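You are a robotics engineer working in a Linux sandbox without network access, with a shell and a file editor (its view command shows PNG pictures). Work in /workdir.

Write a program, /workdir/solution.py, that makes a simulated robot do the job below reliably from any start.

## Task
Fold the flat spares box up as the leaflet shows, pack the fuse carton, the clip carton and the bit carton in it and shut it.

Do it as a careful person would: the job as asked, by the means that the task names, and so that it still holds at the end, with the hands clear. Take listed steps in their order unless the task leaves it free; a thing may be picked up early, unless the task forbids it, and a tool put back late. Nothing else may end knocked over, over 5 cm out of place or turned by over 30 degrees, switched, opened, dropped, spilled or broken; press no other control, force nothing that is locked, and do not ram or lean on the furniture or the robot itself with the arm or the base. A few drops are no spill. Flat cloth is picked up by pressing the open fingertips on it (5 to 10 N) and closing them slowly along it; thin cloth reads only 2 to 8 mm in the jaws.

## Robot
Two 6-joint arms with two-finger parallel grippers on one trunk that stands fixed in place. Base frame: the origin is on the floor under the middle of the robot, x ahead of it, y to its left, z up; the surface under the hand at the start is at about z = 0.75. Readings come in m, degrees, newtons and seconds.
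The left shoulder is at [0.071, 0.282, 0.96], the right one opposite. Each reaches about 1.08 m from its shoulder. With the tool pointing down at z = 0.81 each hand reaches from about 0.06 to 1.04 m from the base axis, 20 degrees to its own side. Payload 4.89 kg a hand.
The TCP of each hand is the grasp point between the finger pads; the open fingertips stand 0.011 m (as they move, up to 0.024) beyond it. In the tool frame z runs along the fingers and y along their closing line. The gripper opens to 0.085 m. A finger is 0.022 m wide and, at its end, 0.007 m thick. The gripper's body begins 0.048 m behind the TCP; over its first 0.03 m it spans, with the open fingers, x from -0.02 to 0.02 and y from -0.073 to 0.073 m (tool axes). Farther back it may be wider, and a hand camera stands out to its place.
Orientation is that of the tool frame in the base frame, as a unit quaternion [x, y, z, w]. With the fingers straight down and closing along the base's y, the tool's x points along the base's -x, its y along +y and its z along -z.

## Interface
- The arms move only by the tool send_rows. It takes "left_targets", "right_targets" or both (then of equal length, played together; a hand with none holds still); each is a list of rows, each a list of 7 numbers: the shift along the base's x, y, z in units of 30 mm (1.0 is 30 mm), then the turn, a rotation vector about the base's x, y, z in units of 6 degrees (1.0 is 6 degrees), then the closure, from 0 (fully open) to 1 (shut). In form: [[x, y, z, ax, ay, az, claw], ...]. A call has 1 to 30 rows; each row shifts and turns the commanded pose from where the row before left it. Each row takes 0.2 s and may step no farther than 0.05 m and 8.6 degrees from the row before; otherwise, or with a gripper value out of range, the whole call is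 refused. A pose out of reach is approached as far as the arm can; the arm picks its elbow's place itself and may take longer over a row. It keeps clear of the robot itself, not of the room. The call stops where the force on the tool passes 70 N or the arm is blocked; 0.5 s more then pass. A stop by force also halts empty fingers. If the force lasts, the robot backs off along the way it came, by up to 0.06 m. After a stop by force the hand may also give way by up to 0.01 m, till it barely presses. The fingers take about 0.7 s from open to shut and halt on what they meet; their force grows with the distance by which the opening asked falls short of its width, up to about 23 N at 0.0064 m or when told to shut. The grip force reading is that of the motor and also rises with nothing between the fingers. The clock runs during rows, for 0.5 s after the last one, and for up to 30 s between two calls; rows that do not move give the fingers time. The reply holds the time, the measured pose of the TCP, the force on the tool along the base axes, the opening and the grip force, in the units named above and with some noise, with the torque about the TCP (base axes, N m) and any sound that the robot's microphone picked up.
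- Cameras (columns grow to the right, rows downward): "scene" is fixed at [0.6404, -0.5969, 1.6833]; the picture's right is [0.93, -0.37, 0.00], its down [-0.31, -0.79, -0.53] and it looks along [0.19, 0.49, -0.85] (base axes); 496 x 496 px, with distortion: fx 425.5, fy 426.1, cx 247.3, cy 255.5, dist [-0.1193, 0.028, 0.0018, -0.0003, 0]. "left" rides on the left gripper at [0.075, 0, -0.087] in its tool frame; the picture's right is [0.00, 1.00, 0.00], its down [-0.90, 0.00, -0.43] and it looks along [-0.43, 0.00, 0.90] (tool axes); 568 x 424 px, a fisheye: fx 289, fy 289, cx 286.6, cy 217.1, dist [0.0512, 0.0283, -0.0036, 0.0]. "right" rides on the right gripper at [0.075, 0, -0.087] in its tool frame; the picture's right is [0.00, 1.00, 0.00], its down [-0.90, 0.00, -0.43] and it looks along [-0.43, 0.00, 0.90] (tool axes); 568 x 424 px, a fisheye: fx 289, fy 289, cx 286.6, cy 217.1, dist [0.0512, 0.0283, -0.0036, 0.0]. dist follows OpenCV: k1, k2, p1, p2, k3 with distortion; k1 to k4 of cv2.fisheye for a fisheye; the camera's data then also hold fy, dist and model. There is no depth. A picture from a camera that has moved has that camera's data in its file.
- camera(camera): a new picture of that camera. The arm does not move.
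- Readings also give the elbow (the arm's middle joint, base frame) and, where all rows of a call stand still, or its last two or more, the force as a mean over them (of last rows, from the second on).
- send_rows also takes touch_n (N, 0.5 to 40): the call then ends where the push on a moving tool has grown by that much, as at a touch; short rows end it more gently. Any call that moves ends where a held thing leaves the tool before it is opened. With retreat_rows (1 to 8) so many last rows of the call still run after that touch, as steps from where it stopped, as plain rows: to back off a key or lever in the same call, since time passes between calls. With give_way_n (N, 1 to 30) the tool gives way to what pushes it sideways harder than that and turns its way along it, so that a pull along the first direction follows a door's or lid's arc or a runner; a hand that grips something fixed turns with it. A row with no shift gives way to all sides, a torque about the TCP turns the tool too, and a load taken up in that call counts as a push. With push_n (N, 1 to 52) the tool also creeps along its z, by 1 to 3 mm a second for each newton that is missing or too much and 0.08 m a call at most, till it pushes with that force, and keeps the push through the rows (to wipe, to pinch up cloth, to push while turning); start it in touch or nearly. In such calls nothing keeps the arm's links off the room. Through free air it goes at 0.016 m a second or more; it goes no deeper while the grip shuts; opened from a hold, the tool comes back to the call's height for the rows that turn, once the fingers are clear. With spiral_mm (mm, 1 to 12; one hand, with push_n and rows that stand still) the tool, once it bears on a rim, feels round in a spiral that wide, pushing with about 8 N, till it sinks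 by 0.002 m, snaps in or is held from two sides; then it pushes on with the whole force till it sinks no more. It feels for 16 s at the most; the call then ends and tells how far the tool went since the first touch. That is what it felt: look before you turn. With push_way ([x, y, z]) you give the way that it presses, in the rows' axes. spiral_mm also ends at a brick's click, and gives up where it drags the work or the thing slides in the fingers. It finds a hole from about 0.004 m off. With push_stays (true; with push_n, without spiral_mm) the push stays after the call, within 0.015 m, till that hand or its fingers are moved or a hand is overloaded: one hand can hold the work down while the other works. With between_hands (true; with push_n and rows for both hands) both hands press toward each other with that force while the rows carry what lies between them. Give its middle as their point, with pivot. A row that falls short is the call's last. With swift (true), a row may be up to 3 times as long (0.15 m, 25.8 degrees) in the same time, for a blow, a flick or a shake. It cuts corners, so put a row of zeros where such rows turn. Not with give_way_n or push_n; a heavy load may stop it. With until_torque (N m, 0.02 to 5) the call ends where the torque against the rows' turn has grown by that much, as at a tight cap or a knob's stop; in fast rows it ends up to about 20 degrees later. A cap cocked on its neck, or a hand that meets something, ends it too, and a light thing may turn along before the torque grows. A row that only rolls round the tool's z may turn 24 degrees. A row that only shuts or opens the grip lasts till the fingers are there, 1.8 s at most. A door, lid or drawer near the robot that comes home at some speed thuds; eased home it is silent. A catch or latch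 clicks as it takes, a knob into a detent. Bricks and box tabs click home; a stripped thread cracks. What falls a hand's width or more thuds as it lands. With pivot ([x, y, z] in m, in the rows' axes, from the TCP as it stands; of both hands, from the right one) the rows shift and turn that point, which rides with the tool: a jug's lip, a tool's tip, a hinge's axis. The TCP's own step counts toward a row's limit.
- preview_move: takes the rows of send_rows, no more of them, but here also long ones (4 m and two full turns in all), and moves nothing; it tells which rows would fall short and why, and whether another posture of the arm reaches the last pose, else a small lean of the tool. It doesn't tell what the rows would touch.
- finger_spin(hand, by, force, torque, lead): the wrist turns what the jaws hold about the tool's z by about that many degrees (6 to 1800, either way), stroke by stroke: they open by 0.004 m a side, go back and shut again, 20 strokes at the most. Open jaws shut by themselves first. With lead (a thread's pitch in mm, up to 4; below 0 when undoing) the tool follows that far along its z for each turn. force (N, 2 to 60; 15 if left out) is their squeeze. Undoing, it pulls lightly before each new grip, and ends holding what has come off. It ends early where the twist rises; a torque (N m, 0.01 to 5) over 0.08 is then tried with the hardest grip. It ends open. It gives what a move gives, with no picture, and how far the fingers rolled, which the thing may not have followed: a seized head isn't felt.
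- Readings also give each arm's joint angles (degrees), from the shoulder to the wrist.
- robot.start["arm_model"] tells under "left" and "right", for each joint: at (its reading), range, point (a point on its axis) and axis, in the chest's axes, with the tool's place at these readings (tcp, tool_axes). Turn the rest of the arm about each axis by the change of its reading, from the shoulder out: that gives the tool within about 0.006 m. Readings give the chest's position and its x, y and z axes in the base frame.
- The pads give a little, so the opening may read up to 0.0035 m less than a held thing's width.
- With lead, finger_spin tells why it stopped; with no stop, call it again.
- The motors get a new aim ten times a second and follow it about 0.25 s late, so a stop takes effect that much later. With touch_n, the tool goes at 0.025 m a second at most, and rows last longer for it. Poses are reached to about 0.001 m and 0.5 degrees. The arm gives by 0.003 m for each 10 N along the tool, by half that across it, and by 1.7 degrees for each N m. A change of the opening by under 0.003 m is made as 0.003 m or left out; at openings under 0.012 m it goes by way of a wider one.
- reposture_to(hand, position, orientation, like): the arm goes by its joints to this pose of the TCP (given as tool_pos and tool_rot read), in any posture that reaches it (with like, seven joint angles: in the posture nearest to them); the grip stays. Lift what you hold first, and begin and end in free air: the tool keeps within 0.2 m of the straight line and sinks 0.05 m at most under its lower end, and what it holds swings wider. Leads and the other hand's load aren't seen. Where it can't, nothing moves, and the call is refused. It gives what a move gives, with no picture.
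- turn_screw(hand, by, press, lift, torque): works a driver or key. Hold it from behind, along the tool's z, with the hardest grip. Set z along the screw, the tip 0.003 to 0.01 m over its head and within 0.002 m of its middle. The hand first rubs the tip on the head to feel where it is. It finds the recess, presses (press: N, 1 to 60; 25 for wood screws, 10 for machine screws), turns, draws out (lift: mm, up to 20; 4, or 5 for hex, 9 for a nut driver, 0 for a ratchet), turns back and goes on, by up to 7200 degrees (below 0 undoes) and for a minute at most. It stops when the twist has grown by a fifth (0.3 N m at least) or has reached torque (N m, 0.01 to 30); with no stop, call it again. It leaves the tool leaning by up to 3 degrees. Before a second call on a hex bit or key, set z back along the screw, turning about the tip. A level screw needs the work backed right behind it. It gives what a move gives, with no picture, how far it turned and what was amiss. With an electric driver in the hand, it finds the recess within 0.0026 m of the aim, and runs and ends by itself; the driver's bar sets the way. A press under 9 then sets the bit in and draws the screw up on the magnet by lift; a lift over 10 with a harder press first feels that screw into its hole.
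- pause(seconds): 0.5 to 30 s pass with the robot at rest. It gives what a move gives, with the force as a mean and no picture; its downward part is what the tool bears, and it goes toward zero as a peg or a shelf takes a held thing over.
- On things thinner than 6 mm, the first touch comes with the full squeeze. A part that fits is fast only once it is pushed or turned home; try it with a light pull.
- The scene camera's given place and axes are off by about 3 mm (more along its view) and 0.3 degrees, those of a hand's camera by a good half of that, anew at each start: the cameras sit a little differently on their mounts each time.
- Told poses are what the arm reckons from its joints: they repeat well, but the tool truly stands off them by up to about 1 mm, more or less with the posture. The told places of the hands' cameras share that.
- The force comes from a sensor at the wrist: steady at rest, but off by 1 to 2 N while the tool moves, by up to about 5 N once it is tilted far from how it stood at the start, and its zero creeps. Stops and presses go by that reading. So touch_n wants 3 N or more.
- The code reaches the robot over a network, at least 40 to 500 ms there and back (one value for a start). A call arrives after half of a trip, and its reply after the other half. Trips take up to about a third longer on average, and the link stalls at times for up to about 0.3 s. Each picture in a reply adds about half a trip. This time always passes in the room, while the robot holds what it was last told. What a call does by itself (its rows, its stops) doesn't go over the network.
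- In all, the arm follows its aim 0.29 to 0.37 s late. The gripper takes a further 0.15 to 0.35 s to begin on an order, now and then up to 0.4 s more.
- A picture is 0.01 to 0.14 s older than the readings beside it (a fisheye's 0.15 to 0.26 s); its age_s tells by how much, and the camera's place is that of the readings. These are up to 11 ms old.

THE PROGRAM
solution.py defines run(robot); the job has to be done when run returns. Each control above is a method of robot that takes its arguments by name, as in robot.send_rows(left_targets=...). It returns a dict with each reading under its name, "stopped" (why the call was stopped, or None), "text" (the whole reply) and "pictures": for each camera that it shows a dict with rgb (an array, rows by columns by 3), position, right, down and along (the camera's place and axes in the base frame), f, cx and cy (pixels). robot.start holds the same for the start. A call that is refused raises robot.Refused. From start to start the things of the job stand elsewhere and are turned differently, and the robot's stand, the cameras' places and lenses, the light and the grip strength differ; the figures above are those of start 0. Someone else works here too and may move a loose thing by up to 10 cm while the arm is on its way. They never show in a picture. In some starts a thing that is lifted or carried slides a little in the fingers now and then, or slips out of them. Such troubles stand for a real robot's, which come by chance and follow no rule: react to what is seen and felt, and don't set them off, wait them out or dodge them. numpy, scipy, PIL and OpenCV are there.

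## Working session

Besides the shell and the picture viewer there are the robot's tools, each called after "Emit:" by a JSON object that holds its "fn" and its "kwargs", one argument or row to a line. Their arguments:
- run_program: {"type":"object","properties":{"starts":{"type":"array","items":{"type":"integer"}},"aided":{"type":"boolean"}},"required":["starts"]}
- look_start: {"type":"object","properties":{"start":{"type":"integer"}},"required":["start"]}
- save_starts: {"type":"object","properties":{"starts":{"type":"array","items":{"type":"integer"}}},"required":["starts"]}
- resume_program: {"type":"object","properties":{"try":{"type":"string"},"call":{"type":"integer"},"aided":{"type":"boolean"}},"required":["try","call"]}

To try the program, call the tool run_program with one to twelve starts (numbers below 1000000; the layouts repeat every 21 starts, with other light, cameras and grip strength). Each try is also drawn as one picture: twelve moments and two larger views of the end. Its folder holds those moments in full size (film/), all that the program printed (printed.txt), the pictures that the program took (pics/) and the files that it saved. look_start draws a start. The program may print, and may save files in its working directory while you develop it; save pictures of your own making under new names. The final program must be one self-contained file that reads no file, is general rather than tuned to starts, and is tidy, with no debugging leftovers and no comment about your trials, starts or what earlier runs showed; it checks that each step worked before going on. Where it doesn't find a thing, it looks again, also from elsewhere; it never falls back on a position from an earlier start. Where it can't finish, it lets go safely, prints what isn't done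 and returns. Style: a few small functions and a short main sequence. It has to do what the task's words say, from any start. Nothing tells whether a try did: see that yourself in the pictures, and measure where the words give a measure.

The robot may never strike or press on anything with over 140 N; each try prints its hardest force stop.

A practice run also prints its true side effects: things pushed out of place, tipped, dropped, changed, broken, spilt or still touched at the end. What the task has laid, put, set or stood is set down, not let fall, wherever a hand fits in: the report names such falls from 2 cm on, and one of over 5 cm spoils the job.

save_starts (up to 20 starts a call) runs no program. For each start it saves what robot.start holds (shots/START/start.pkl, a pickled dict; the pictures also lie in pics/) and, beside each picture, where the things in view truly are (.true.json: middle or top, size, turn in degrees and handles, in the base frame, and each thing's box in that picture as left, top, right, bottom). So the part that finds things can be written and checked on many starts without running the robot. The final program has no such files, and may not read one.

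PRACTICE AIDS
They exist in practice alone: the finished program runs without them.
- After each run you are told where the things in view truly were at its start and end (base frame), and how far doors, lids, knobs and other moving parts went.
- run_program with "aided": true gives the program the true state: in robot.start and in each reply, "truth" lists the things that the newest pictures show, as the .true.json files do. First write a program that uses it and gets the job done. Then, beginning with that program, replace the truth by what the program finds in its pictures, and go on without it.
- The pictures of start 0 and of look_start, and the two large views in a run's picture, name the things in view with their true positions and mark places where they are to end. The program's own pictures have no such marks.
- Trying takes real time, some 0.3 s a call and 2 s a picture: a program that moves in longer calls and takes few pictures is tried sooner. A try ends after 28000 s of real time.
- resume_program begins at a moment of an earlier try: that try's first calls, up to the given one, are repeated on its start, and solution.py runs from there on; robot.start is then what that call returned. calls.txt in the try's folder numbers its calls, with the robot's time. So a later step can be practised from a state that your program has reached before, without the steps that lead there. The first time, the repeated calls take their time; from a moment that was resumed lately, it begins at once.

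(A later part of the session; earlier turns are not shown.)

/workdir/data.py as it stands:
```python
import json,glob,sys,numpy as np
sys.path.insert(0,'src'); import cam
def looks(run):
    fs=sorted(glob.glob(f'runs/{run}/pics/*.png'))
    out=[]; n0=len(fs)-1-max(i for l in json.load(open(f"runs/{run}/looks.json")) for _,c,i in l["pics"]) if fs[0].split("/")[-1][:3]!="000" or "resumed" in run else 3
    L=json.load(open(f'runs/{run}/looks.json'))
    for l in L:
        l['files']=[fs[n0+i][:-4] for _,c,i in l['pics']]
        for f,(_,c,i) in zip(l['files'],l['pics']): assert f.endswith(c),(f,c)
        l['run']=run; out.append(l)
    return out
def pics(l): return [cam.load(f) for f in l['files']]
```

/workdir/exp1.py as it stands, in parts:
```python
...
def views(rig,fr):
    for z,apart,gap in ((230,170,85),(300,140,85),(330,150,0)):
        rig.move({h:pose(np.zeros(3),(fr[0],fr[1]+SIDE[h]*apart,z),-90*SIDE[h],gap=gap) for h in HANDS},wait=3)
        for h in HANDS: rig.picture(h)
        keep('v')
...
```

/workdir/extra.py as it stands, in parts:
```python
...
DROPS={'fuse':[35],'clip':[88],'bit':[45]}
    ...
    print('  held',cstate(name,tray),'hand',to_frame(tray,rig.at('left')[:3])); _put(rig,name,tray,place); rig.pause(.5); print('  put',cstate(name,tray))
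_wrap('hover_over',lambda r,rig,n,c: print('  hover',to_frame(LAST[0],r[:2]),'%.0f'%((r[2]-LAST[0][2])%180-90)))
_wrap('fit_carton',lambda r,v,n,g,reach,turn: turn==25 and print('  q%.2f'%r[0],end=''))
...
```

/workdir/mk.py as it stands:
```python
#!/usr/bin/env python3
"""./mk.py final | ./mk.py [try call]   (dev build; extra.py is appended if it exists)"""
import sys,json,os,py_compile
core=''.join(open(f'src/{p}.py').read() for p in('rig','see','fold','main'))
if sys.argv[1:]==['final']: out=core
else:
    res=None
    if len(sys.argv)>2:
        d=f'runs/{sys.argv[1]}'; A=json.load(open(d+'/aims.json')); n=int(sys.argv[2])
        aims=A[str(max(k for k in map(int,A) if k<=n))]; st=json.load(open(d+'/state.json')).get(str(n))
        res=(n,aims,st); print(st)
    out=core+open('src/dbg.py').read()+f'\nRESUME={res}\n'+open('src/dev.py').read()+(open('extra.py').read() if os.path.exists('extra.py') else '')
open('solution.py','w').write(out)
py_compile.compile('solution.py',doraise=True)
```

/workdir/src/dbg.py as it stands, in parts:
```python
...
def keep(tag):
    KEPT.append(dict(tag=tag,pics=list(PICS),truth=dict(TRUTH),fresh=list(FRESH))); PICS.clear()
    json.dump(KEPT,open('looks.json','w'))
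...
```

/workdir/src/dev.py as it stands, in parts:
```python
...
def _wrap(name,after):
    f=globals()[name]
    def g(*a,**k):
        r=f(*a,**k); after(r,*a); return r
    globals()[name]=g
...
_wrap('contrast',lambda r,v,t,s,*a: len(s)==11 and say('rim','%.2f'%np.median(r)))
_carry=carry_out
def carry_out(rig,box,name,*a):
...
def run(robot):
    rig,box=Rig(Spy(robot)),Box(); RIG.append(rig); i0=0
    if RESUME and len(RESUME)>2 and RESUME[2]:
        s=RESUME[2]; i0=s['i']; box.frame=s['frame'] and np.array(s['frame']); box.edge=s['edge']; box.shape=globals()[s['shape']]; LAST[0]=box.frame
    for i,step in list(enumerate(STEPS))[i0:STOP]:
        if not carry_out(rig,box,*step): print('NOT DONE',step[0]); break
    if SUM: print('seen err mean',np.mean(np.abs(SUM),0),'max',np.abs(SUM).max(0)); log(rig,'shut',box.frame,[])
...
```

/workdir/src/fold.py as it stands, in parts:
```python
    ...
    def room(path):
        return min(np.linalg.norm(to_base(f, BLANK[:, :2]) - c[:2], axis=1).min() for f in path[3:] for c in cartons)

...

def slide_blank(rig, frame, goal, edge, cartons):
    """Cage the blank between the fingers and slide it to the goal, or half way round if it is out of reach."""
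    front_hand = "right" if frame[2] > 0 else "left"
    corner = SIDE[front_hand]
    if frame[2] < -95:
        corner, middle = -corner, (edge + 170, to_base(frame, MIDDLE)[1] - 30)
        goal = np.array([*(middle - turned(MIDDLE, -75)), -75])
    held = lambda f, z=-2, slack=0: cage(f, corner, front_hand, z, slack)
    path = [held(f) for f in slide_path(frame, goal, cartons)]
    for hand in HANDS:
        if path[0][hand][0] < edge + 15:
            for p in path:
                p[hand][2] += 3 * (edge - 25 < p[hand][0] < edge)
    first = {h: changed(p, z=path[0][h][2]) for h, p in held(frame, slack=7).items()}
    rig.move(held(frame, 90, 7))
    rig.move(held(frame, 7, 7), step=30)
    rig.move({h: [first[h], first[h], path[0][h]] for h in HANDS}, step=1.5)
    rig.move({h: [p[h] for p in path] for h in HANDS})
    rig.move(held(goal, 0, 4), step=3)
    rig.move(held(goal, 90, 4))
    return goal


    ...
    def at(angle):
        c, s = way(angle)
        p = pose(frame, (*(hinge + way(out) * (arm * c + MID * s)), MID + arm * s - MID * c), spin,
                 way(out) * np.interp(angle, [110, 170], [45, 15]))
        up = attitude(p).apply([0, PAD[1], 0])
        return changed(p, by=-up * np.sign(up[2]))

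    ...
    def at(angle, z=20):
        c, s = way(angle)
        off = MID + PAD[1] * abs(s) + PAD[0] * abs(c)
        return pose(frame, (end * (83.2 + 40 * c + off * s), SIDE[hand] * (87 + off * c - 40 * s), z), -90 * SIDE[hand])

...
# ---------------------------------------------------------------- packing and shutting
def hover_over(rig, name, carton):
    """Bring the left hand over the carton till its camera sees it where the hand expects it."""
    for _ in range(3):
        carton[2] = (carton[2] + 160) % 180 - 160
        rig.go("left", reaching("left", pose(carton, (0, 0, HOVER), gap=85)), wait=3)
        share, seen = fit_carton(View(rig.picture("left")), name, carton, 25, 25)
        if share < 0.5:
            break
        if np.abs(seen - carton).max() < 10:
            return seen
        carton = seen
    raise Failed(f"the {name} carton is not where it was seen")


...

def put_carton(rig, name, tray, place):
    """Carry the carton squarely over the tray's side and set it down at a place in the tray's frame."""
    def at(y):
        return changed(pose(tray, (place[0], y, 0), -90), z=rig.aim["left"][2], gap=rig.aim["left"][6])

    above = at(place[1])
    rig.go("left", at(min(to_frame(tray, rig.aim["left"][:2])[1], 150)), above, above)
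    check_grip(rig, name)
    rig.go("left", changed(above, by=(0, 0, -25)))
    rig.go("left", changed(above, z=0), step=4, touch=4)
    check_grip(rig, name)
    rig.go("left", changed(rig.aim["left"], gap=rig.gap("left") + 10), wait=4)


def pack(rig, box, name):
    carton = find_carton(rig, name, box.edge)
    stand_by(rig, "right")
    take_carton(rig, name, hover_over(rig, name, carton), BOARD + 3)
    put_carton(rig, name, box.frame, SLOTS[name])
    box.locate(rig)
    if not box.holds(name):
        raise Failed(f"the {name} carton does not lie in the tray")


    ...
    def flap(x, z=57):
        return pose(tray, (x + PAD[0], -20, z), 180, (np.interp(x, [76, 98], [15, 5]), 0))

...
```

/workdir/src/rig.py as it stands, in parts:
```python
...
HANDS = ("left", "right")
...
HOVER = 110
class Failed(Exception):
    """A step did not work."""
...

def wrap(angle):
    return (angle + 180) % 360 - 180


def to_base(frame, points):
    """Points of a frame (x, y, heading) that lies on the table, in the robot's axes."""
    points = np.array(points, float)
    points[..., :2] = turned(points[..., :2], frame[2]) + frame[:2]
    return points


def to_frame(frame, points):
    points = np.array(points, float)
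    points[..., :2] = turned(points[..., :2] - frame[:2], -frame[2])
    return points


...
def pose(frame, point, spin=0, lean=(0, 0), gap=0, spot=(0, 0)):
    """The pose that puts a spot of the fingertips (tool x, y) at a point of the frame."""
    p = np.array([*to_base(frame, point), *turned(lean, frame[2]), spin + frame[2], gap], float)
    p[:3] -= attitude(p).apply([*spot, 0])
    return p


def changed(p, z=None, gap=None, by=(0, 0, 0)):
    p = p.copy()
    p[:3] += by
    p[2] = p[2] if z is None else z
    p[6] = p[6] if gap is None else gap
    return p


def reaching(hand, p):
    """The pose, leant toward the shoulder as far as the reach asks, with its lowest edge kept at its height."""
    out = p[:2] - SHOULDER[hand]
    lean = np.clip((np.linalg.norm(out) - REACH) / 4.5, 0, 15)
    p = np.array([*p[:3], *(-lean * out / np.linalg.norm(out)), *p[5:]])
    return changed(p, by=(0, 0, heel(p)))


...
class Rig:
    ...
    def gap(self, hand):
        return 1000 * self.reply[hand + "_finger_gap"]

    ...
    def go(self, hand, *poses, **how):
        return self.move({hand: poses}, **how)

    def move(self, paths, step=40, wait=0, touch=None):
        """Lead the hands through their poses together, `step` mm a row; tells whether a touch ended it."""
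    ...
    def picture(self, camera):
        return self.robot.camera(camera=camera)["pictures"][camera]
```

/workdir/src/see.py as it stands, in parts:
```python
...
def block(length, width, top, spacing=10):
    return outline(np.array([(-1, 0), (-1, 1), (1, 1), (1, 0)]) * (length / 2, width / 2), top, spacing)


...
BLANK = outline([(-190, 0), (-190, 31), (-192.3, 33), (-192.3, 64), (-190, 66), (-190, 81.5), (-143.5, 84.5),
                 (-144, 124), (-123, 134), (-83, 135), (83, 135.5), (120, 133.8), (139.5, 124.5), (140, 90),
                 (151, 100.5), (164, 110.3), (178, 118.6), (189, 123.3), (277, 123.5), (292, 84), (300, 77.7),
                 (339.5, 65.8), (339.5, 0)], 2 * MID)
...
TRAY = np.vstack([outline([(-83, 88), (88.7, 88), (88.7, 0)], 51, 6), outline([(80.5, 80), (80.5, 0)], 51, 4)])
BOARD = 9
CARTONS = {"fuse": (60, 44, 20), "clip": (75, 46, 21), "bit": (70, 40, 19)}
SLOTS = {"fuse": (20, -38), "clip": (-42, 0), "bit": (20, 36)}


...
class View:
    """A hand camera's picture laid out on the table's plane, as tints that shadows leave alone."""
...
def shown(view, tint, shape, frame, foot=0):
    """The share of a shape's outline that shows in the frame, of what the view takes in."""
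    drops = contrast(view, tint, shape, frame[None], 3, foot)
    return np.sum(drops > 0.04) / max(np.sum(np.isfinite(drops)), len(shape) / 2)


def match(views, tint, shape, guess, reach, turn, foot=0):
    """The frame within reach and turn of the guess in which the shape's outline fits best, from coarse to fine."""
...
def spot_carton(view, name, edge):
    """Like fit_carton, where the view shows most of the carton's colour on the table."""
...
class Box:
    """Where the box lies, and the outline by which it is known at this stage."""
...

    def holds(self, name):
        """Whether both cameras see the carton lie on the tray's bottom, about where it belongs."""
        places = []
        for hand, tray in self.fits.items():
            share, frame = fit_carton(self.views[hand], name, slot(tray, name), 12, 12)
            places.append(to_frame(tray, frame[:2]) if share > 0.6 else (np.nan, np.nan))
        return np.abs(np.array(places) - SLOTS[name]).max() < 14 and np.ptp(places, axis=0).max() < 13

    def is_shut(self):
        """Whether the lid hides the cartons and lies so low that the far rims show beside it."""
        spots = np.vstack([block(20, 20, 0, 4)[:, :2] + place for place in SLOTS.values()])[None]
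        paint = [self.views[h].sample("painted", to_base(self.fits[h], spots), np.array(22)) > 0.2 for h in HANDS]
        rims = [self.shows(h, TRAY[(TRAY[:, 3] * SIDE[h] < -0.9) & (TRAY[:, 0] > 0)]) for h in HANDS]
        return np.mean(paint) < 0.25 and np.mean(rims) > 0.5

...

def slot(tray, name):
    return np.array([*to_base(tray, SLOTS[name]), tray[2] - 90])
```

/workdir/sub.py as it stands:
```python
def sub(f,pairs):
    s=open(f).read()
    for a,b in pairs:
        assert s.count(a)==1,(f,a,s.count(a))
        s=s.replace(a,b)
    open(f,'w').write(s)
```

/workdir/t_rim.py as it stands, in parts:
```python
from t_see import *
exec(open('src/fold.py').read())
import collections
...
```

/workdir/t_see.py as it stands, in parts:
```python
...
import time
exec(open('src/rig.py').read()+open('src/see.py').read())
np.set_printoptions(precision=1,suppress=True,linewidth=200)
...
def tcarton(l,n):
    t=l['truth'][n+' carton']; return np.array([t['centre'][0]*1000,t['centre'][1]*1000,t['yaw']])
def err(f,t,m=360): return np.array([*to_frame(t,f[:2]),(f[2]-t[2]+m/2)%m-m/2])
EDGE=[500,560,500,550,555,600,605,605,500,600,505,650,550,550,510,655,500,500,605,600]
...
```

```bash
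cd /workdir; python3 - <<'E'
from sub import sub
s=open('src/see.py').read()
a=s.index('    def holds'); b=s.index('    def is_shut')
s=s[:a]+'''    def holds(self, name):
        """Whether both cameras see the carton lie on the tray's bottom, within its room."""
        bounds = []
        for hand, tray in self.fits.items():
            share, frame = spot_carton(self.views[hand], name, self.edge)
            if share < 0.6:
                return False
            rim = to_frame(tray, to_base(frame, block(*CARTONS[name])[:, :2]))
            bounds.append([rim.min(0), rim.max(0)])
        low, high = np.mean(bounds, axis=0) - ROOMS[name]
        return low.min() > 0 > high.max() and np.ptp(np.mean(bounds, axis=1), axis=0).max() < 15

'''+s[b:]
s=s[:s.index('\n\ndef slot(')]
open('src/see.py','w').write(s)
sub('src/see.py',[('''SLOTS = {"fuse": (20, -38), "clip": (-42, 0), "bit": (20, 36)}
''','''SLOTS = {"fuse": (20, -38), "clip": (-42, -10), "bit": (20, 35)}
# Where each carton is out of the way of the next ones and of the lid's wings and flap.
ROOMS = {"fuse": [(-10, -77), (62, -1)], "clip": [(-88, -77), (-9, 77)], "bit": [(-88, -77), (62, 77)]}
''')])
sub('src/fold.py',[('''def pack(rig, box, name):
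''','''def pack(rig, box, name):
    if box.holds(name):
        return
''')])
E
cat > t_hold.py <<'E'
from t_see import *
for d in sys.argv[1:]:
    L=looks(d[5:].rstrip('/')); o=d[9:]
    for l in L:
        if l['tag'].startswith('pack') and l.get('frame'):
            n=l['tag'].split()[2]
            V=[View(p) for p in pics(l)][-2:]; rough=np.array(l['frame'])
            b=Box(); b.edge=500; b.views=dict(zip(HANDS,V)); b.fits={h:match([v],'card',TRAY,rough,9,1.5) for h,v in b.views.items()}
            B=[];q=[]
            for h,tray in b.fits.items():
                s,f=spot_carton(b.views[h],n,550); q.append(s)
                if f is not None: rim=to_frame(tray,to_base(f,block(*CARTONS[n])[:,:2])); B.append([rim.min(0),rim.max(0)])
            lo,hi=np.mean(B,0)-ROOMS[n]
            o+=f" {n} q{min(q):.2f} m{min(lo.min(),-hi.max()):.0f} d{np.ptp(np.mean(B,1),axis=0).max():.0f}"
    if 'q' in o: print(o)
E
python3 t_hold.py runs/042_* runs/043_* runs/046*
```

```text
start1 clip q1.00 m10 d2 fuse q1.00 m7 d3 bit q0.82 m6 d7
start18 clip q1.00 m9 d0 fuse q0.55 m-262 d65 bit q0.91 m8 d5
start20 clip q1.00 m9 d3 fuse q1.00 m7 d2 bit q0.82 m6 d5
start7 clip q1.00 m12 d3 fuse q0.40 m-256 d26 bit q0.93 m9 d8
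start13 fuse q1.00 m6 d3 clip q1.00 m8 d1 bit q0.00 m-322 d0 bit q0.93 m8 d7
start16 fuse q1.00 m5 d1 clip q1.00 m10 d2 bit q0.82 m10 d3
start21 fuse q1.00 m7 d4 clip q1.00 m9 d3 bit q0.91 m9 d10
start24 fuse q1.00 m3 d4 clip q1.00 m11 d3 bit q0.91 m6 d9
start26 fuse q0.47 m-269 d46 fuse q0.47 m-262 d49
start35 fuse q1.00 m6 d6 clip q1.00 m12 d2 bit q0.82 m6 d6
start36 fuse q0.60 m-262 d61 clip q1.00 m9 d1 bit q0.89 m7 d3
start4 fuse q1.00 m6 d7 clip q1.00 m8 d4 bit q0.93 m8 d9
start4 fuse q0.75 m-76 d16 fuse q1.00 m7 d8 clip q0.88 m-120 d3 clip q1.00 m7 d5 bit q0.75 m-4 d4 bit q0.77 m-4 d4 bit q0.75 m-5 d3
```

```bash
cd /workdir; sed -i "s/^DROPS=.*/DROPS={'fuse':[95],'clip':[55],'bit':[85]}/" extra.py; ./mk.py 043_start4 146
```

```text
{'i': 11, 'frame': [680.8861281829986, -74.31336097030504, -9.940999999999999], 'edge': 558, 'focus': [0.0, 0.0], 'shape': 'TRAY'}
```

Emit:
{"fn": "resume_program", "kwargs": {
  "try": "043_start4",
  "call": 146,
  "aided": true
}}

```text
start 4: the program crashed; ended at 393 s after 0 calls; force stops 0; side effects: none; picture: runs/047_start4/film.png
truly, at the start (base frame, m): flat spares box middle [0.735, -0.228, 0.751], turned -8.0 degrees; fuse carton middle [0.833, 0.216, 0.769], turned 77.0 degrees; flat spares box inside top [0.735, -0.226, 0.753], turned -8.0 degrees; clip carton middle [0.752, 0.228, 0.769], turned 81.0 degrees; bit carton middle [0.671, 0.241, 0.768], turned 85.0 degrees; flat spares box left side middle [0.625, -0.213, 0.751], turned to 0.0 degrees (shut 90.0, open 0.0); flat spares box left back ear middle [0.64, -0.103, 0.751], turned to 0.0 degrees (shut 90.0, open 0.0); flat spares box left front ear middle [0.61, -0.325, 0.751], turned to -0.0 degrees (shut 90.0, open 0.0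); flat spares box back wall middle [0.75, -0.118, 0.751], turned to -0.0 degrees (shut 90.0, open 0.0); flat spares box front wall middle [0.72, -0.338, 0.751], turned to -0.0 degrees (shut 90.0, open 0.0); flat spares box wall top middle [0.716, -0.366, 0.751], turned to -0.0 degrees (shut 90.0, open 0.0); flat spares box right side middle [0.845, -0.243, 0.751], turned to 0.0 degrees (shut 90.0, open 0.0); flat spares box inner wall middle [0.712, -0.393, 0.751], turned to -0.0 degrees (shut 90.0, open 0.0); flat spares box right back ear middle [0.86, -0.133, 0.751], turned to 0.0 degrees (shut 90.0, open 0.0); flat spares box right front ear middle [0.83, -0.355, 0.751], turned to -0.0 degrees (shut 90.0, open 0.0); spares board middle [0.752, 0.228, 0.754], turned 81.0 degrees
truly, at the end (base frame, m): flat spares box middle [0.681, -0.075, 0.752], turned 80.0 degrees; fuse carton middle [0.833, 0.216, 0.769], turned 77.0 degrees; flat spares box inside top [0.679, -0.075, 0.753], turned 80.0 degrees; clip carton middle [0.752, 0.228, 0.769], turned 81.0 degrees; bit carton middle [0.671, 0.241, 0.768], turned 85.0 degrees; flat spares box left side middle [0.665, -0.16, 0.776], turned to 90.1 degrees (shut 90.0, open 0.0); flat spares box right side middle [0.696, 0.01, 0.776], turned to 89.9 degrees (shut 90.0, open 0.0); flat spares box right back ear middle [0.609, -0.002, 0.776], turned to 90.0 degrees (shut 90.0, open 0.0); flat spares box wall top middle [0.763, -0.09, 0.801], turned to 81.6 degrees (shut 90.0, open 0.0); flat spares box left back ear middle [0.587, -0.118, 0.776], turned to 87.3 degrees (shut 90.0, open 0.0); flat spares box inner wall middle [0.759, -0.089, 0.777], turned to 97.5 degrees (shut 90.0, open 0.0); flat spares box front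 wall middle [0.766, -0.09, 0.776], turned to 89.5 degrees (shut 90.0, open 0.0); flat spares box back wall middle [0.571, -0.055, 0.752], turned to -0.3 degrees (shut 90.0, open 0.0); spares board middle [0.752, 0.228, 0.754], turned 81.0 degrees; flat spares box right lid wing middle [0.477, 0.043, 0.769], turned to 95.9 degrees (shut 90.0, open 0.0); flat spares box left lid wing middle [0.449, -0.115, 0.768], turned to 95.8 degrees (shut 90.0, open 0.0)
truly, parts that move: flat spares box left side turns from 90 (shut) to 0 (open) degrees: 0 at the start, 0 to 90.1 on the way, 90.1 at the end; flat spares box left back ear turns from 90 (shut) to 0 (open) degrees: 0 at the start, 0 to 87.3 on the way, 87.3 at the end; flat spares box left front ear turns from 90 (shut) to 0 (open) degrees: -0 at the start, -0 to -0 on the way, -0 at the end; flat spares box back wall turns from 90 (shut) to 0 (open) degrees: -0 at the start, -0.3 to -0 on the way, -0.3 at the end; flat spares box front wall turns from 90 (shut) to 0 (open) degrees: -0 at the start, -0 to 89.5 on the way, 89.5 at the end; flat spares box wall top turns from 90 (shut) to 0 (open) degrees: -0 at the start, -0 to 81.6 on the way, 81.6 at the end; flat spares box right side turns from 90 (shut) to 0 (open) degrees: 0 at the start, 0 to 89.9 on the way, 89.9 at the end; flat spares box inner wall turns from 90 (shut) to 0 (open) degrees: -0 at the start, -0 to 97.5 on the way, 97.5 at the end
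Traceback (most recent call last):
  File "solution.py", line 882, in run
    if not carry_out(rig,box,*step): print('NOT DONE',step[0]); break
           ~~~~~~~~~^^^^^^^^^^^^^^^
  File "solution.py", line 876, in carry_out
    return _carry(rig,box,name,*a)
  File "solution.py", line 768, in carry_out
    step(rig, box, *args)
    ~~~~^^^^^^^^^^^^^^^^^
  File "solution.py", line 684, in pack
    if box.holds(name):
       ~~~~~~~~~^^^^^^
  File "solution.py", line 357, in holds
    for hand, tray in self.fits.items():
                      ^^^^^^^^^^^^^^^
AttributeError: 'NoneType' object has no attribute 'items'
```

```bash
cd /workdir; sed -i "s/LAST\[0\]=box.frame\$/LAST[0]=box.frame; box.frame is None or box.locate(rig)/" src/dev.py; grep -c "box.frame is None or" src/dev.py; ./mk.py 043_start4 146
```

```text
1
{'i': 11, 'frame': [680.8861281829986, -74.31336097030504, -9.940999999999999], 'edge': 558, 'focus': [0.0, 0.0], 'shape': 'TRAY'}
```

Emit:
{"fn": "resume_program", "kwargs": {
  "try": "043_start4",
  "call": 146,
  "aided": true
}}

```text
start 4: the program ran to its end; ended at 543 s after 95 calls; force stops 0; side effects: clip carton was let fall 3 cm into its place; picture: runs/048_start4/film.png
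truly, at the start (base frame, m): flat spares box middle [0.735, -0.228, 0.751], turned -8.0 degrees; fuse carton middle [0.833, 0.216, 0.769], turned 77.0 degrees; flat spares box inside top [0.735, -0.226, 0.753], turned -8.0 degrees; clip carton middle [0.752, 0.228, 0.769], turned 81.0 degrees; bit carton middle [0.671, 0.241, 0.768], turned 85.0 degrees; flat spares box left side middle [0.625, -0.213, 0.751], turned to 0.0 degrees (shut 90.0, open 0.0); flat spares box left back ear middle [0.64, -0.103, 0.751], turned to 0.0 degrees (shut 90.0, open 0.0); flat spares box left front ear middle [0.61, -0.325, 0.751], turned to -0.0 degrees (shut 90.0, open 0.0); flat spares box back wall middle [0.75, -0.118, 0.751], turned to -0.0 degrees (shut 90.0, open 0.0); flat spares box front wall middle [0.72, -0.338, 0.751], turned to -0.0 degrees (shut 90.0, open 0.0); flat spares box wall top middle [0.716, -0.366, 0.751], turned to -0.0 degrees (shut 90.0, open 0.0); flat spares box right side middle [0.845, -0.243, 0.751], turned to 0.0 degrees (shut 90.0, open 0.0); flat spares box inner wall middle [0.712, -0.393, 0.751], turned to -0.0 degrees (shut 90.0, open 0.0); flat spares box right back ear middle [0.86, -0.133, 0.751], turned to 0.0 degrees (shut 90.0, open 0.0); flat spares box right front ear middle [0.83, -0.355, 0.751], turned to -0.0 degrees (shut 90.0, open 0.0); spares board middle [0.752, 0.228, 0.754], turned 81.0 degrees
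truly, at the end (base frame, m): flat spares box middle [0.68, -0.078, 0.752], turned 79.0 degrees; fuse carton middle [0.693, -0.119, 0.763], turned 79.0 degrees; flat spares box inside top [0.678, -0.078, 0.753], turned 79.0 degrees; clip carton middle [0.65, -0.012, 0.788], turned 79.0 degrees; bit carton middle [0.671, 0.241, 0.768], turned 85.0 degrees; flat spares box right side middle [0.696, 0.007, 0.776], turned to 89.9 degrees (shut 90.0, open 0.0); flat spares box right back ear middle [0.609, -0.004, 0.776], turned to 90.0 degrees (shut 90.0, open 0.0); flat spares box wall top middle [0.762, -0.093, 0.801], turned to 81.6 degrees (shut 90.0, open 0.0); flat spares box back wall middle [0.571, -0.057, 0.752], turned to 0.1 degrees (shut 90.0, open 0.0); flat spares box inner wall middle [0.758, -0.093, 0.777], turned to 97.5 degrees (shut 90.0, open 0.0); flat spares box left back ear middle [0.586, -0.12, 0.776], turned to 87.3 degrees (shut 90.0, open 0.0); flat spares box front wall middle [0.765, -0.094, 0.776], turned to 89.5 degrees (shut 90.0, open 0.0); flat spares box left side middle [0.664, -0.163, 0.776], turned to 90.1 degrees (shut 90.0, open 0.0); flat spares box right lid wing middle [0.478, 0.042, 0.768], turned to 95.9 degrees (shut 90.0, open 0.0); flat spares box lid middle [0.467, -0.037, 0.75], turned to -1.5 degrees (shut 90.0, open 0.0); flat spares box left lid wing middle [0.448, -0.115, 0.768], turned to 95.8 degrees (shut 90.0, open 0.0)
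truly, parts that move: flat spares box left side turns from 90 (shut) to 0 (open) degrees: 0 at the start, 0 to 90.1 on the way, 90.1 at the end; flat spares box left back ear turns from 90 (shut) to 0 (open) degrees: 0 at the start, 0 to 87.3 on the way, 87.3 at the end; flat spares box left front ear turns from 90 (shut) to 0 (open) degrees: -0 at the start, -0 to -0 on the way, -0 at the end; flat spares box back wall turns from 90 (shut) to 0 (open) degrees: -0 at the start, -0.3 to 0.1 on the way, 0.1 at the end; flat spares box front wall turns from 90 (shut) to 0 (open) degrees: -0 at the start, -0 to 89.5 on the way, 89.5 at the end; flat spares box wall top turns from 90 (shut) to 0 (open) degrees: -0 at the start, -0 to 81.6 on the way, 81.6 at the end; flat spares box right side turns from 90 (shut) to 0 (open) degrees: 0 at the start, 0 to 89.9 on the way, 89.9 at the end; flat spares box inner wall turns from 90 (shut) to 0 (open) degrees: -0 at the start, -0 to 97.5 on the way, 97.5 at the end
  q1.00  hover [ 99.  309.6] -3
drop 95 fuse at [ 22.1 116.3] z10 yaw1 tilt0
Trying to pack the fuse carton: test drop.
  q1.00  hover [ 20.7 119.5] 1
  held fuse at [ 21.2 119.2] z68 yaw2 tilt0 hand [ 21.3 119.6  70. ]
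  put fuse at [ 20.2 -38.7] z13 yaw-0 tilt0
  q1.00  hover [ 13.7 310.7] 2
drop 55 clip at [-41.8  58.5] z38 yaw-0 tilt48
Trying to pack the clip carton: test drop.
  q0.42Trying to pack the clip carton: the clip carton is not where it was seen.
  q0.44Trying to pack the clip carton: the clip carton is not where it was seen.
  q0.42Trying to pack the clip carton: the clip carton is not where it was seen.
NOT DONE pack the clip carton
seen err mean [0.1 0.8 0.3] max [0.3 1.2 0.4]
241 shut    box(-0,-1,1,h180,t0) L=90 R=90 lb=87 rb=90 F=90 T=82 I=98 lw=96 rw=96
```

```bash
cd /workdir; python3 -c "
from data import *
from PIL import Image
fs=sorted(glob.glob('runs/048_start4/pics/*.png')); print([f[-13:] for f in fs[-9:]])
ims=[np.array(Image.open(f).convert('RGB'))[40:380,100:470] for f in fs[-3:]]
Image.fromarray(np.hstack(ims)).save('v/a.png')
"
```

```text
['/269_left.png', '270_right.png', '/272_left.png', '273_right.png', '/275_left.png', '276_right.png', '/278_left.png', '279_right.png', '/283_left.png']
```

View /workdir/v/a.png

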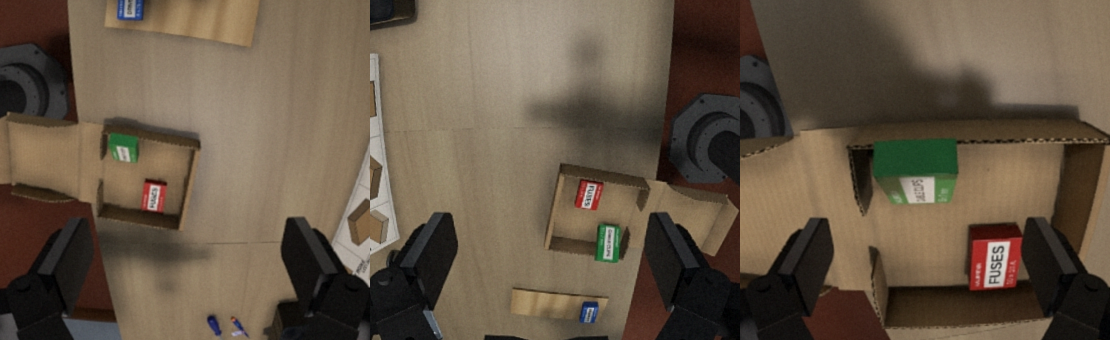

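```bash
cd /workdir; python3 - <<'E'
from sub import sub
s=open('src/fold.py').read()
a=s.index('def hover_over'); b=s.index('def put_carton')
s=s[:a]+'''def hover_over(rig, name, carton, edge):
    """Bring the left hand over the carton till its camera sees it where the hand expects it."""
    for _ in range(3):
        carton[2] = (carton[2] + 160) % 180 - 160
        rig.go("left", reaching("left", pose(carton, (0, 0, HOVER), gap=85)), wait=3)
        share, seen = spot_carton(View(rig.picture("left")), name, edge)
        if seen is None:
            break
        off = np.abs([*(seen - carton)[:2], (seen[2] - carton[2] + 90) % 180 - 90])
        if share < 0.7 and off[:2].max() < 50:
            return carton  # it leans on something, and was seen better from afar
        if off.max() < 10:
            return np.array([*seen[:2], carton[2] + (seen[2] - carton[2] + 90) % 180 - 90])
        carton = seen
    raise Failed(f"the {name} carton is not where it was seen")


def check_grip(rig, name):
    if abs(rig.gap("left") - CARTONS[name][1]) > 4:
        raise Failed(f"the {name} carton is not in the fingers")


def take_carton(rig, name, carton):
    """Take a carton across its width with the left hand, as low as the fingers get, and lift it."""
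    width = CARTONS[name][1]
    for slack in (18, 9):
        grip = reaching("left", pose(carton, (0, 0, BOARD + 3), gap=width + slack))
        rig.go("left", changed(grip, z=80), wait=2)
        if not rig.go("left", grip, touch=6):
            break
    else:
        grip[2] = rig.at("left")[2] + 4
    rig.go("left", grip, changed(grip, gap=width - 8), wait=5)
    check_grip(rig, name)
    rig.go("left", changed(rig.aim["left"], z=grip[2] + 58))
    check_grip(rig, name)


'''+s[b:]
s=s.replace('hover_over(rig, name, carton), BOARD + 3)','hover_over(rig, name, carton, box.edge))')
s=s.replace('''        off = np.abs([*(seen - carton)[:2], (seen[2] - carton[2] + 90) % 180 - 90])
        if share < 0.7 and off[:2].max() < 50:
''','''        seen[2] = carton[2] + wrap(seen[2] - carton[2], 90)
        off = np.abs(seen - carton)
        if share < 0.7 and off[:2].max() < 50:
''').replace('np.array([*seen[:2], carton[2] + (seen[2] - carton[2] + 90) % 180 - 90])','seen').replace('(carton[2] + 160) % 180 - 160','wrap(carton[2] + 70, 90) - 70')
open('src/fold.py','w').write(s)
sub('src/rig.py',[('''def wrap(angle):
    return (angle + 180) % 360 - 180''','''def wrap(angle, limit=180):
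    return (angle + limit) % (2 * limit) - limit''')])
sub('src/dev.py',[("lambda r,rig,n,c:","lambda r,rig,n,c,e:")])
E
sed -i "s/lambda r,rig,n,c: /lambda r,rig,n,c,e: /; s/^_wrap('fit_carton'.*//; s/^DROPS=.*/DROPS={'fuse':[50],'clip':[55],'bit':[85]}/" extra.py; ./mk.py 043_start4 146
cat > t_hov.py <<'E'
from t_see import *
import collections
R=collections.defaultdict(list)
for d in sorted(glob.glob('runs/04[23]_*')):
    for l in looks(d[5:]):
        if l['tag'] in CARTONS:
            t=tcarton(l,l['tag']); q,f=spot_carton(View(pics(l)[-1]),l['tag'],EDGE[int(d.split('t')[-1])%21%20])
            R[l['tag']].append([q,*err(f,t,180)])
for k,v in R.items(): print(k,'min q',np.min(v,0)[0].round(2),'max err',np.abs(v).max(0)[1:])
E
python3 t_hov.py
```

```text
{'i': 11, 'frame': [680.8861281829986, -74.31336097030504, -9.940999999999999], 'edge': 558, 'focus': [0.0, 0.0], 'shape': 'TRAY'}
clip min q 1.0 max err [3.5 2.2 0.5]
fuse min q 1.0 max err [3.7 2.2 0.6]
bit min q 1.0 max err [4.1 2.4 0.7]
```

Emit:
{"fn": "resume_program", "kwargs": {
  "try": "043_start4",
  "call": 146,
  "aided": true
}}

```text
start 4: the program ran to its end; ended at 581 s after 111 calls; force stops 0; side effects: none; picture: runs/049_start4/film.png
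truly, at the start (base frame, m): flat spares box middle [0.735, -0.228, 0.751], turned -8.0 degrees; fuse carton middle [0.833, 0.216, 0.769], turned 77.0 degrees; flat spares box inside top [0.735, -0.226, 0.753], turned -8.0 degrees; clip carton middle [0.752, 0.228, 0.769], turned 81.0 degrees; bit carton middle [0.671, 0.241, 0.768], turned 85.0 degrees; flat spares box left side middle [0.625, -0.213, 0.751], turned to 0.0 degrees (shut 90.0, open 0.0); flat spares box left back ear middle [0.64, -0.103, 0.751], turned to 0.0 degrees (shut 90.0, open 0.0); flat spares box left front ear middle [0.61, -0.325, 0.751], turned to -0.0 degrees (shut 90.0, open 0.0); flat spares box back wall middle [0.75, -0.118, 0.751], turned to -0.0 degrees (shut 90.0, open 0.0); flat spares box front wall middle [0.72, -0.338, 0.751], turned to -0.0 degrees (shut 90.0, open 0.0); flat spares box wall top middle [0.716, -0.366, 0.751], turned to -0.0 degrees (shut 90.0, open 0.0); flat spares box right side middle [0.845, -0.243, 0.751], turned to 0.0 degrees (shut 90.0, open 0.0); flat spares box inner wall middle [0.712, -0.393, 0.751], turned to -0.0 degrees (shut 90.0, open 0.0); flat spares box right back ear middle [0.86, -0.133, 0.751], turned to 0.0 degrees (shut 90.0, open 0.0); flat spares box right front ear middle [0.83, -0.355, 0.751], turned to -0.0 degrees (shut 90.0, open 0.0); spares board middle [0.752, 0.228, 0.754], turned 81.0 degrees
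truly, at the end (base frame, m): flat spares box middle [0.68, -0.076, 0.751], turned 80.0 degrees; fuse carton middle [0.696, -0.117, 0.763], turned -102.0 degrees; flat spares box inside top [0.679, -0.075, 0.753], turned 80.0 degrees; clip carton middle [0.64, -0.078, 0.763], turned 78.0 degrees; bit carton middle [0.709, -0.051, 0.762], turned 80.0 degrees; flat spares box left side middle [0.665, -0.161, 0.776], turned to 90.1 degrees (shut 90.0, open 0.0); flat spares box right side middle [0.696, 0.01, 0.776], turned to 90.0 degrees (shut 90.0, open 0.0); flat spares box wall top middle [0.762, -0.09, 0.801], turned to 81.6 degrees (shut 90.0, open 0.0); flat spares box right back ear middle [0.608, -0.002, 0.776], turned to 87.4 degrees (shut 90.0, open 0.0); flat spares box left back ear middle [0.587, -0.119, 0.776], turned to 87.3 degrees (shut 90.0, open 0.0); flat spares box inner wall middle [0.759, -0.09, 0.777], turned to 97.5 degrees (shut 90.0, open 0.0); flat spares box front wall middle [0.766, -0.091, 0.776], turned to 89.5 degrees (shut 90.0, open 0.0); flat spares box back wall middle [0.571, -0.056, 0.752], turned to 0.2 degrees (shut 90.0, open 0.0); spares board middle [0.752, 0.228, 0.754], turned 81.0 degrees; flat spares box right lid wing middle [0.477, 0.043, 0.769], turned to 95.9 degrees (shut 90.0, open 0.0); flat spares box left lid wing middle [0.449, -0.115, 0.769], turned to 95.7 degrees (shut 90.0, open 0.0)
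truly, parts that move: flat spares box left side turns from 90 (shut) to 0 (open) degrees: 0 at the start, 0 to 90.1 on the way, 90.1 at the end; flat spares box left back ear turns from 90 (shut) to 0 (open) degrees: 0 at the start, 0 to 87.3 on the way, 87.3 at the end; flat spares box left front ear turns from 90 (shut) to 0 (open) degrees: -0 at the start, -0 to -0 on the way, -0 at the end; flat spares box back wall turns from 90 (shut) to 0 (open) degrees: -0 at the start, -0.3 to 0.2 on the way, 0.2 at the end; flat spares box front wall turns from 90 (shut) to 0 (open) degrees: -0 at the start, -0 to 89.5 on the way, 89.5 at the end; flat spares box wall top turns from 90 (shut) to 0 (open) degrees: -0 at the start, -0 to 81.6 on the way, 81.6 at the end; flat spares box right side turns from 90 (shut) to 0 (open) degrees: 0 at the start, 0 to 90 on the way, 90 at the end; flat spares box inner wall turns from 90 (shut) to 0 (open) degrees: -0 at the start, -0 to 97.5 on the way, 97.5 at the end
  hover [ 99.  309.4] -3
drop 50 fuse at [19.2  6.1] z13 yaw-2 tilt180
Trying to pack the fuse carton: test drop.
  hover [18.4  6.3] -2
  held fuse at [17.5  6.9] z71 yaw-2 tilt180 hand [17.7  6.2 70.3]
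  put fuse at [ 20.4 -38.3] z13 yaw0 tilt180
  hover [ 17.6 307.8] 1
drop 55 clip at [-42.3  58.9] z38 yaw-1 tilt48
Trying to pack the clip carton: test drop.
  hover [-35.4  65. ] -4
  held clip at [-35.4  54.3] z94 yaw-1 tilt43 hand [-35.7  64.9  70. ]
  put clip at [-39.3 -10.3] z13 yaw-2 tilt0
  hover [-64.7 306.6] 5
drop 85 bit at [ 19.7 114.9] z33 yaw0 tilt50
Trying to pack the bit carton: test drop.
  hover [ 17. 107.] -5
  held bit at [ 17.9 115.6] z92 yaw-2 tilt48 hand [ 17.3 107.4  70.2]
  put bit at [24.1 28.4] z12 yaw-0 tilt0
seen err mean [0.3 0.7 0. ] max [0.5 1.3 0.1]
257 shut    box(-0,-1,0,h-180,t0) L=90 R=90 lb=87 rb=87 F=90 T=82 I=98 lw=96 rw=96
```

```bash
cd /workdir; mv extra.py extra_droptest.py; python3 - <<'E'
from sub import sub
sub('src/fold.py',[('''    rig.move(held(frame, 7, 7), step=30)
''','''    rig.move(held(frame, 7, 7), step=30, wait=3)
    if not still_there(rig, frame):
        return frame
'''),
('''def slide_blank(''','''def still_there(rig, frame):
    """Whether the cameras, low over the blank, see its outline where it was."""
    views = [View(rig.picture(h)) for h in HANDS]
    return np.mean([shown(v, "card", BLANK, match([v], "card", BLANK, frame, 5, 0.5)) for v in views]) > 0.0


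def slide_blank(''')])
s=open('src/dev.py').read()
s=s.replace("_carry=carry_out","_wrap('still_there',lambda r,rig,f: (keep('cage'),KEPT[-1].update(frame=f.tolist())))\n_carry=carry_out")
open('src/dev.py','w').write(s)
E
./mk.py
```

```text
(no output)
```

Emit:
{"fn": "run_program", "kwargs": {
  "starts": [10,17,30,26,27,23,29,32,33,40],
  "aided": true
}}

```text
start 10: the program ran to its end; ended at 612 s after 235 calls; force stops 0; side effects: none; picture: runs/050_start10/film.png
truly, at the start (base frame, m): flat spares box middle [0.675, -0.28, 0.751], turned 9.0 degrees; fuse carton middle [0.647, 0.212, 0.769], turned -123.0 degrees; flat spares box inside top [0.675, -0.278, 0.753], turned 9.0 degrees; clip carton middle [0.719, 0.172, 0.769], turned -119.0 degrees; bit carton middle [0.791, 0.133, 0.768], turned -115.0 degrees; spares board middle [0.719, 0.172, 0.754], turned -119.0 degrees; flat spares box front wall middle [0.692, -0.39, 0.751], turned to -0.0 degrees (shut 90.0, open 0.0); flat spares box wall top middle [0.696, -0.417, 0.751], turned to -0.0 degrees (shut 90.0, open 0.0); flat spares box right side middle [0.785, -0.263, 0.751], turned to 0.0 degrees (shut 90.0, open 0.0); flat spares box left side middle [0.565, -0.296, 0.751], turned to 0.0 degrees (shut 90.0, open 0.0); flat spares box lid flap middle [0.627, 0.035, 0.751], turned to 0.0 degrees (shut 90.0, open 0.0); flat spares box inner wall middle [0.7, -0.444, 0.751], turned to -0.0 degrees (shut 90.0, open 0.0); flat spares box right front ear middle [0.802, -0.374, 0.751], turned to -0.0 degrees (shut 90.0, open 0.0); flat spares box left front ear middle [0.582, -0.408, 0.751], turned to -0.0 degrees (shut 90.0, open 0.0); flat spares box back wall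 middle [0.658, -0.17, 0.751], turned to -0.0 degrees (shut 90.0, open 0.0); flat spares box right back ear middle [0.768, -0.153, 0.751], turned to 0.0 degrees (shut 90.0, open 0.0)
truly, at the end (base frame, m): flat spares box right lid wing middle [0.693, 0.004, 0.782], turned to 96.5 degrees (shut 90.0, open 0.0); flat spares box left lid wing middle [0.663, -0.153, 0.782], turned to 96.0 degrees (shut 90.0, open 0.0); flat spares box right side middle [0.698, 0.01, 0.776], turned to 89.9 degrees (shut 90.0, open 0.0); flat spares box left side middle [0.666, -0.16, 0.776], turned to 89.9 degrees (shut 90.0, open 0.0); flat spares box lid middle [0.675, -0.074, 0.801], turned to 92.3 degrees (shut 90.0, open 0.0); flat spares box wall top middle [0.764, -0.091, 0.801], turned to 81.4 degrees (shut 90.0, open 0.0); flat spares box inner wall middle [0.76, -0.09, 0.777], turned to 97.6 degrees (shut 90.0, open 0.0); flat spares box front wall middle [0.767, -0.091, 0.776], turned to 89.5 degrees (shut 90.0, open 0.0); flat spares box back wall middle [0.596, -0.059, 0.776], turned to 87.4 degrees (shut 90.0, open 0.0); spares board middle [0.719, 0.172, 0.754], turned -119.0 degrees
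truly, parts that move: flat spares box front wall turns from 90 (shut) to 0 (open) degrees: -0 at the start, -1.3 to 90.5 on the way, 89.5 at the end; flat spares box wall top turns from 90 (shut) to 0 (open) degrees: -0 at the start, -0 to 97.4 on the way, 81.4 at the end; flat spares box right side turns from 90 (shut) to 0 (open) degrees: 0 at the start, 0 to 157.1 on the way, 89.9 at the end; flat spares box left side turns from 90 (shut) to 0 (open) degrees: 0 at the start, 0 to 158.7 on the way, 89.9 at the end; flat spares box lid flap turns from 90 (shut) to 0 (open) degrees: 0 at the start, 0 to 108.4 on the way, 87.3 at the end; flat spares box inner wall turns from 90 (shut) to 0 (open) degrees: -0 at the start, -0 to 109.5 on the way, 97.6 at the end; flat spares box right front ear turns from 90 (shut) to 0 (open) degrees: -0 at the start, -66.2 to 148.3 on the way, 89.6 at the end; flat spares box left front ear turns from 90 (shut) to 0 (open) degrees: -0 at the start, -71.4 to 145.3 on the way, 89.6 at the end
feel: true-seen 0.9 true-felt 1.6
seen err mean [0.6 1.6 0.3] max [1.9 2.9 0.5]
235 shut    box(-1,2,0,h180,t0) L=90 R=90 lf=90 rf=90 lb=90 rb=90 T=81 lid=92 lw=96 rw=96 fl=87

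start 17: the program ran to its end; ended at 632 s after 253 calls; force stops 0; side effects: none; picture: runs/050_start17/film.png
truly, at the start (base frame, m): flat spares box middle [0.671, -0.169, 0.751], turned -71.0 degrees; fuse carton middle [0.64, 0.218, 0.769], turned -62.0 degrees; flat spares box inside top [0.673, -0.169, 0.753], turned -71.0 degrees; clip carton middle [0.709, 0.262, 0.769], turned -58.0 degrees; bit carton middle [0.778, 0.305, 0.768], turned -54.0 degrees; flat spares box front wall middle [0.566, -0.206, 0.751], turned to -0.0 degrees (shut 90.0, open 0.0); flat spares box wall top middle [0.539, -0.215, 0.751], turned to -0.0 degrees (shut 90.0, open 0.0); flat spares box inner wall middle [0.513, -0.224, 0.751], turned to -0.0 degrees (shut 90.0, open 0.0); flat spares box right front ear middle [0.601, -0.311, 0.751], turned to -0.0 degrees (shut 90.0, open 0.0); spares board middle [0.709, 0.262, 0.754], turned -58.0 degrees; flat spares box left front ear middle [0.529, -0.101, 0.751], turned to -0.0 degrees (shut 90.0, open 0.0); flat spares box right side middle [0.707, -0.275, 0.751], turned to -0.0 degrees (shut 90.0, open 0.0); flat spares box left side middle [0.635, -0.064, 0.751], turned to -0.0 degrees (shut 90.0, open 0.0); flat spares box back wall middle [0.776, -0.133, 0.751], turned to -0.0 degrees (shut 90.0, open 0.0); flat spares box right back ear middle [0.812, -0.238, 0.751], turned to 0.0 degrees (shut 90.0, open 0.0); flat spares box left back ear middle [0.74, -0.029, 0.751], turned to 0.0 degrees (shut 90.0, open 0.0)
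truly, at the end (base frame, m): flat spares box right lid wing middle [0.691, 0.004, 0.781], turned to 95.7 degrees (shut 90.0, open 0.0); flat spares box left lid wing middle [0.662, -0.153, 0.781], turned to 97.5 degrees (shut 90.0, open 0.0); flat spares box right side middle [0.696, 0.01, 0.776], turned to 90.1 degrees (shut 90.0, open 0.0); flat spares box left side middle [0.665, -0.16, 0.776], turned to 89.9 degrees (shut 90.0, open 0.0); flat spares box lid middle [0.674, -0.074, 0.8], turned to 92.7 degrees (shut 90.0, open 0.0); flat spares box wall top middle [0.763, -0.09, 0.801], turned to 81.9 degrees (shut 90.0, open 0.0); flat spares box lid flap middle [0.755, -0.089, 0.78], turned to 87.0 degrees (shut 90.0, open 0.0); flat spares box inner wall middle [0.759, -0.09, 0.777], turned to 97.2 degrees (shut 90.0, open 0.0); flat spares box front wall middle [0.766, -0.091, 0.776], turned to 89.5 degrees (shut 90.0, open 0.0); flat spares box back wall middle [0.594, -0.059, 0.776], turned to 87.6 degrees (shut 90.0, open 0.0); spares board middle [0.709, 0.262, 0.754], turned -58.0 degrees; big cross-head screwdriver middle [0.795, -0.475, 0.76], turned -72.0 degrees; mains tester screwdriver middle [0.864, -0.469, 0.756], turned -61.0 degrees; tester flag label middle [0.855, -0.495, 0.754], turned to 4.0 degrees (shut 0.0, open 170.0); toolbox latch middle [0.941, -0.489, 0.81], turned to 160.0 degrees (shut 0.0, open 160.0); left tray link middle [1.058, -0.357, 0.851], turned to 120.0 degrees (shut 0.0, open 120.0)
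truly, parts that move: flat spares box front wall turns from 90 (shut) to 0 (open) degrees: -0 at the start, -1.4 to 90.5 on the way, 89.5 at the end; flat spares box wall top turns from 90 (shut) to 0 (open) degrees: -0 at the start, -0 to 97.6 on the way, 81.9 at the end; flat spares box inner wall turns from 90 (shut) to 0 (open) degrees: -0 at the start, -0 to 103.7 on the way, 97.2 at the end; flat spares box right front ear turns from 90 (shut) to 0 (open) degrees: -0 at the start, -69.8 to 144.7 on the way, 89.6 at the end; flat spares box left front ear turns from 90 (shut) to 0 (open) degrees: -0 at the start, -68 to 149.4 on the way, 89.6 at the end; flat spares box right side turns from 90 (shut) to 0 (open) degrees: -0 at the start, -0 to 158.2 on the way, 90.1 at the end; flat spares box left side turns from 90 (shut) to 0 (open) degrees: -0 at the start, -0 to 157.6 on the way, 89.9 at the end; flat spares box back wall turns from 90 (shut) to 0 (open) degrees: -0 at the start, -3.6 to 90.6 on the way, 87.6 at the end
Trying to fold the right ears: an ear has not stayed in.
feel: true-seen 2.4 true-felt 2.5
seen err mean [2.  0.6 0.4] max [3.9 1.5 0.8]
253 shut    box(2,-0,0,h180,t0) L=90 R=90 lf=90 rf=90 lb=91 rb=91 T=82 lid=93 lw=98 rw=96 fl=87

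start 30: the program ran to its end; ended at 591 s after 237 calls; force stops 0; side effects: none; picture: runs/050_start30/film.png
truly, at the start (base frame, m): flat spares box middle [0.776, -0.04, 0.751], turned -150.0 degrees; fuse carton middle [0.856, 0.242, 0.769], turned 60.0 degrees; flat spares box inside top [0.777, -0.042, 0.753], turned -150.0 degrees; clip carton middle [0.783, 0.278, 0.769], turned 64.0 degrees; bit carton middle [0.709, 0.314, 0.768], turned 68.0 degrees; flat spares box right side middle [0.68, -0.096, 0.751], turned to 0.0 degrees (shut 90.0, open 0.0); flat spares box right back ear middle [0.735, -0.192, 0.751], turned to 0.0 degrees (shut 90.0, open 0.0); flat spares box right front ear middle [0.624, 0.002, 0.751], turned to -0.0 degrees (shut 90.0, open 0.0); flat spares box right lid wing middle [0.799, -0.282, 0.751], turned to 0.0 degrees (shut 90.0, open 0.0); flat spares box back wall middle [0.832, -0.137, 0.751], turned to 0.0 degrees (shut 90.0, open 0.0); steel parts dish middle [0.78, 0.59, 0.762], turned -90.0 degrees; spares board middle [0.783, 0.278, 0.754], turned 64.0 degrees; flat spares box front wall middle [0.721, 0.056, 0.751], turned to -0.0 degrees (shut 90.0, open 0.0); flat spares box lid middle [0.885, -0.229, 0.751], turned to -0.0 degrees (shut 90.0, open 0.0); flat spares box wall top middle [0.707, 0.08, 0.751], turned to 0.0 degrees (shut 90.0, open 0.0); flat spares box inner wall middle [0.693, 0.104, 0.751], turned to 0.0 degrees (shut 90.0, open 0.0)
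truly, at the end (base frame, m): flat spares box right lid wing middle [0.707, 0.003, 0.781], turned to 97.1 degrees (shut 90.0, open 0.0); flat spares box left lid wing middle [0.678, -0.153, 0.781], turned to 96.4 degrees (shut 90.0, open 0.0); flat spares box left side middle [0.681, -0.161, 0.776], turned to 90.0 degrees (shut 90.0, open 0.0); flat spares box right side middle [0.712, 0.009, 0.776], turned to 90.2 degrees (shut 90.0, open 0.0); flat spares box lid middle [0.689, -0.074, 0.8], turned to 92.9 degrees (shut 90.0, open 0.0); flat spares box wall top middle [0.779, -0.091, 0.801], turned to 82.4 degrees (shut 90.0, open 0.0); flat spares box inner wall middle [0.775, -0.09, 0.777], turned to 96.7 degrees (shut 90.0, open 0.0); flat spares box front wall middle [0.782, -0.091, 0.776], turned to 89.5 degrees (shut 90.0, open 0.0); flat spares box back wall middle [0.61, -0.06, 0.776], turned to 87.5 degrees (shut 90.0, open 0.0); spares board middle [0.783, 0.278, 0.754], turned 64.0 degrees; big cross-head screwdriver middle [0.895, -0.525, 0.76], turned -72.0 degrees
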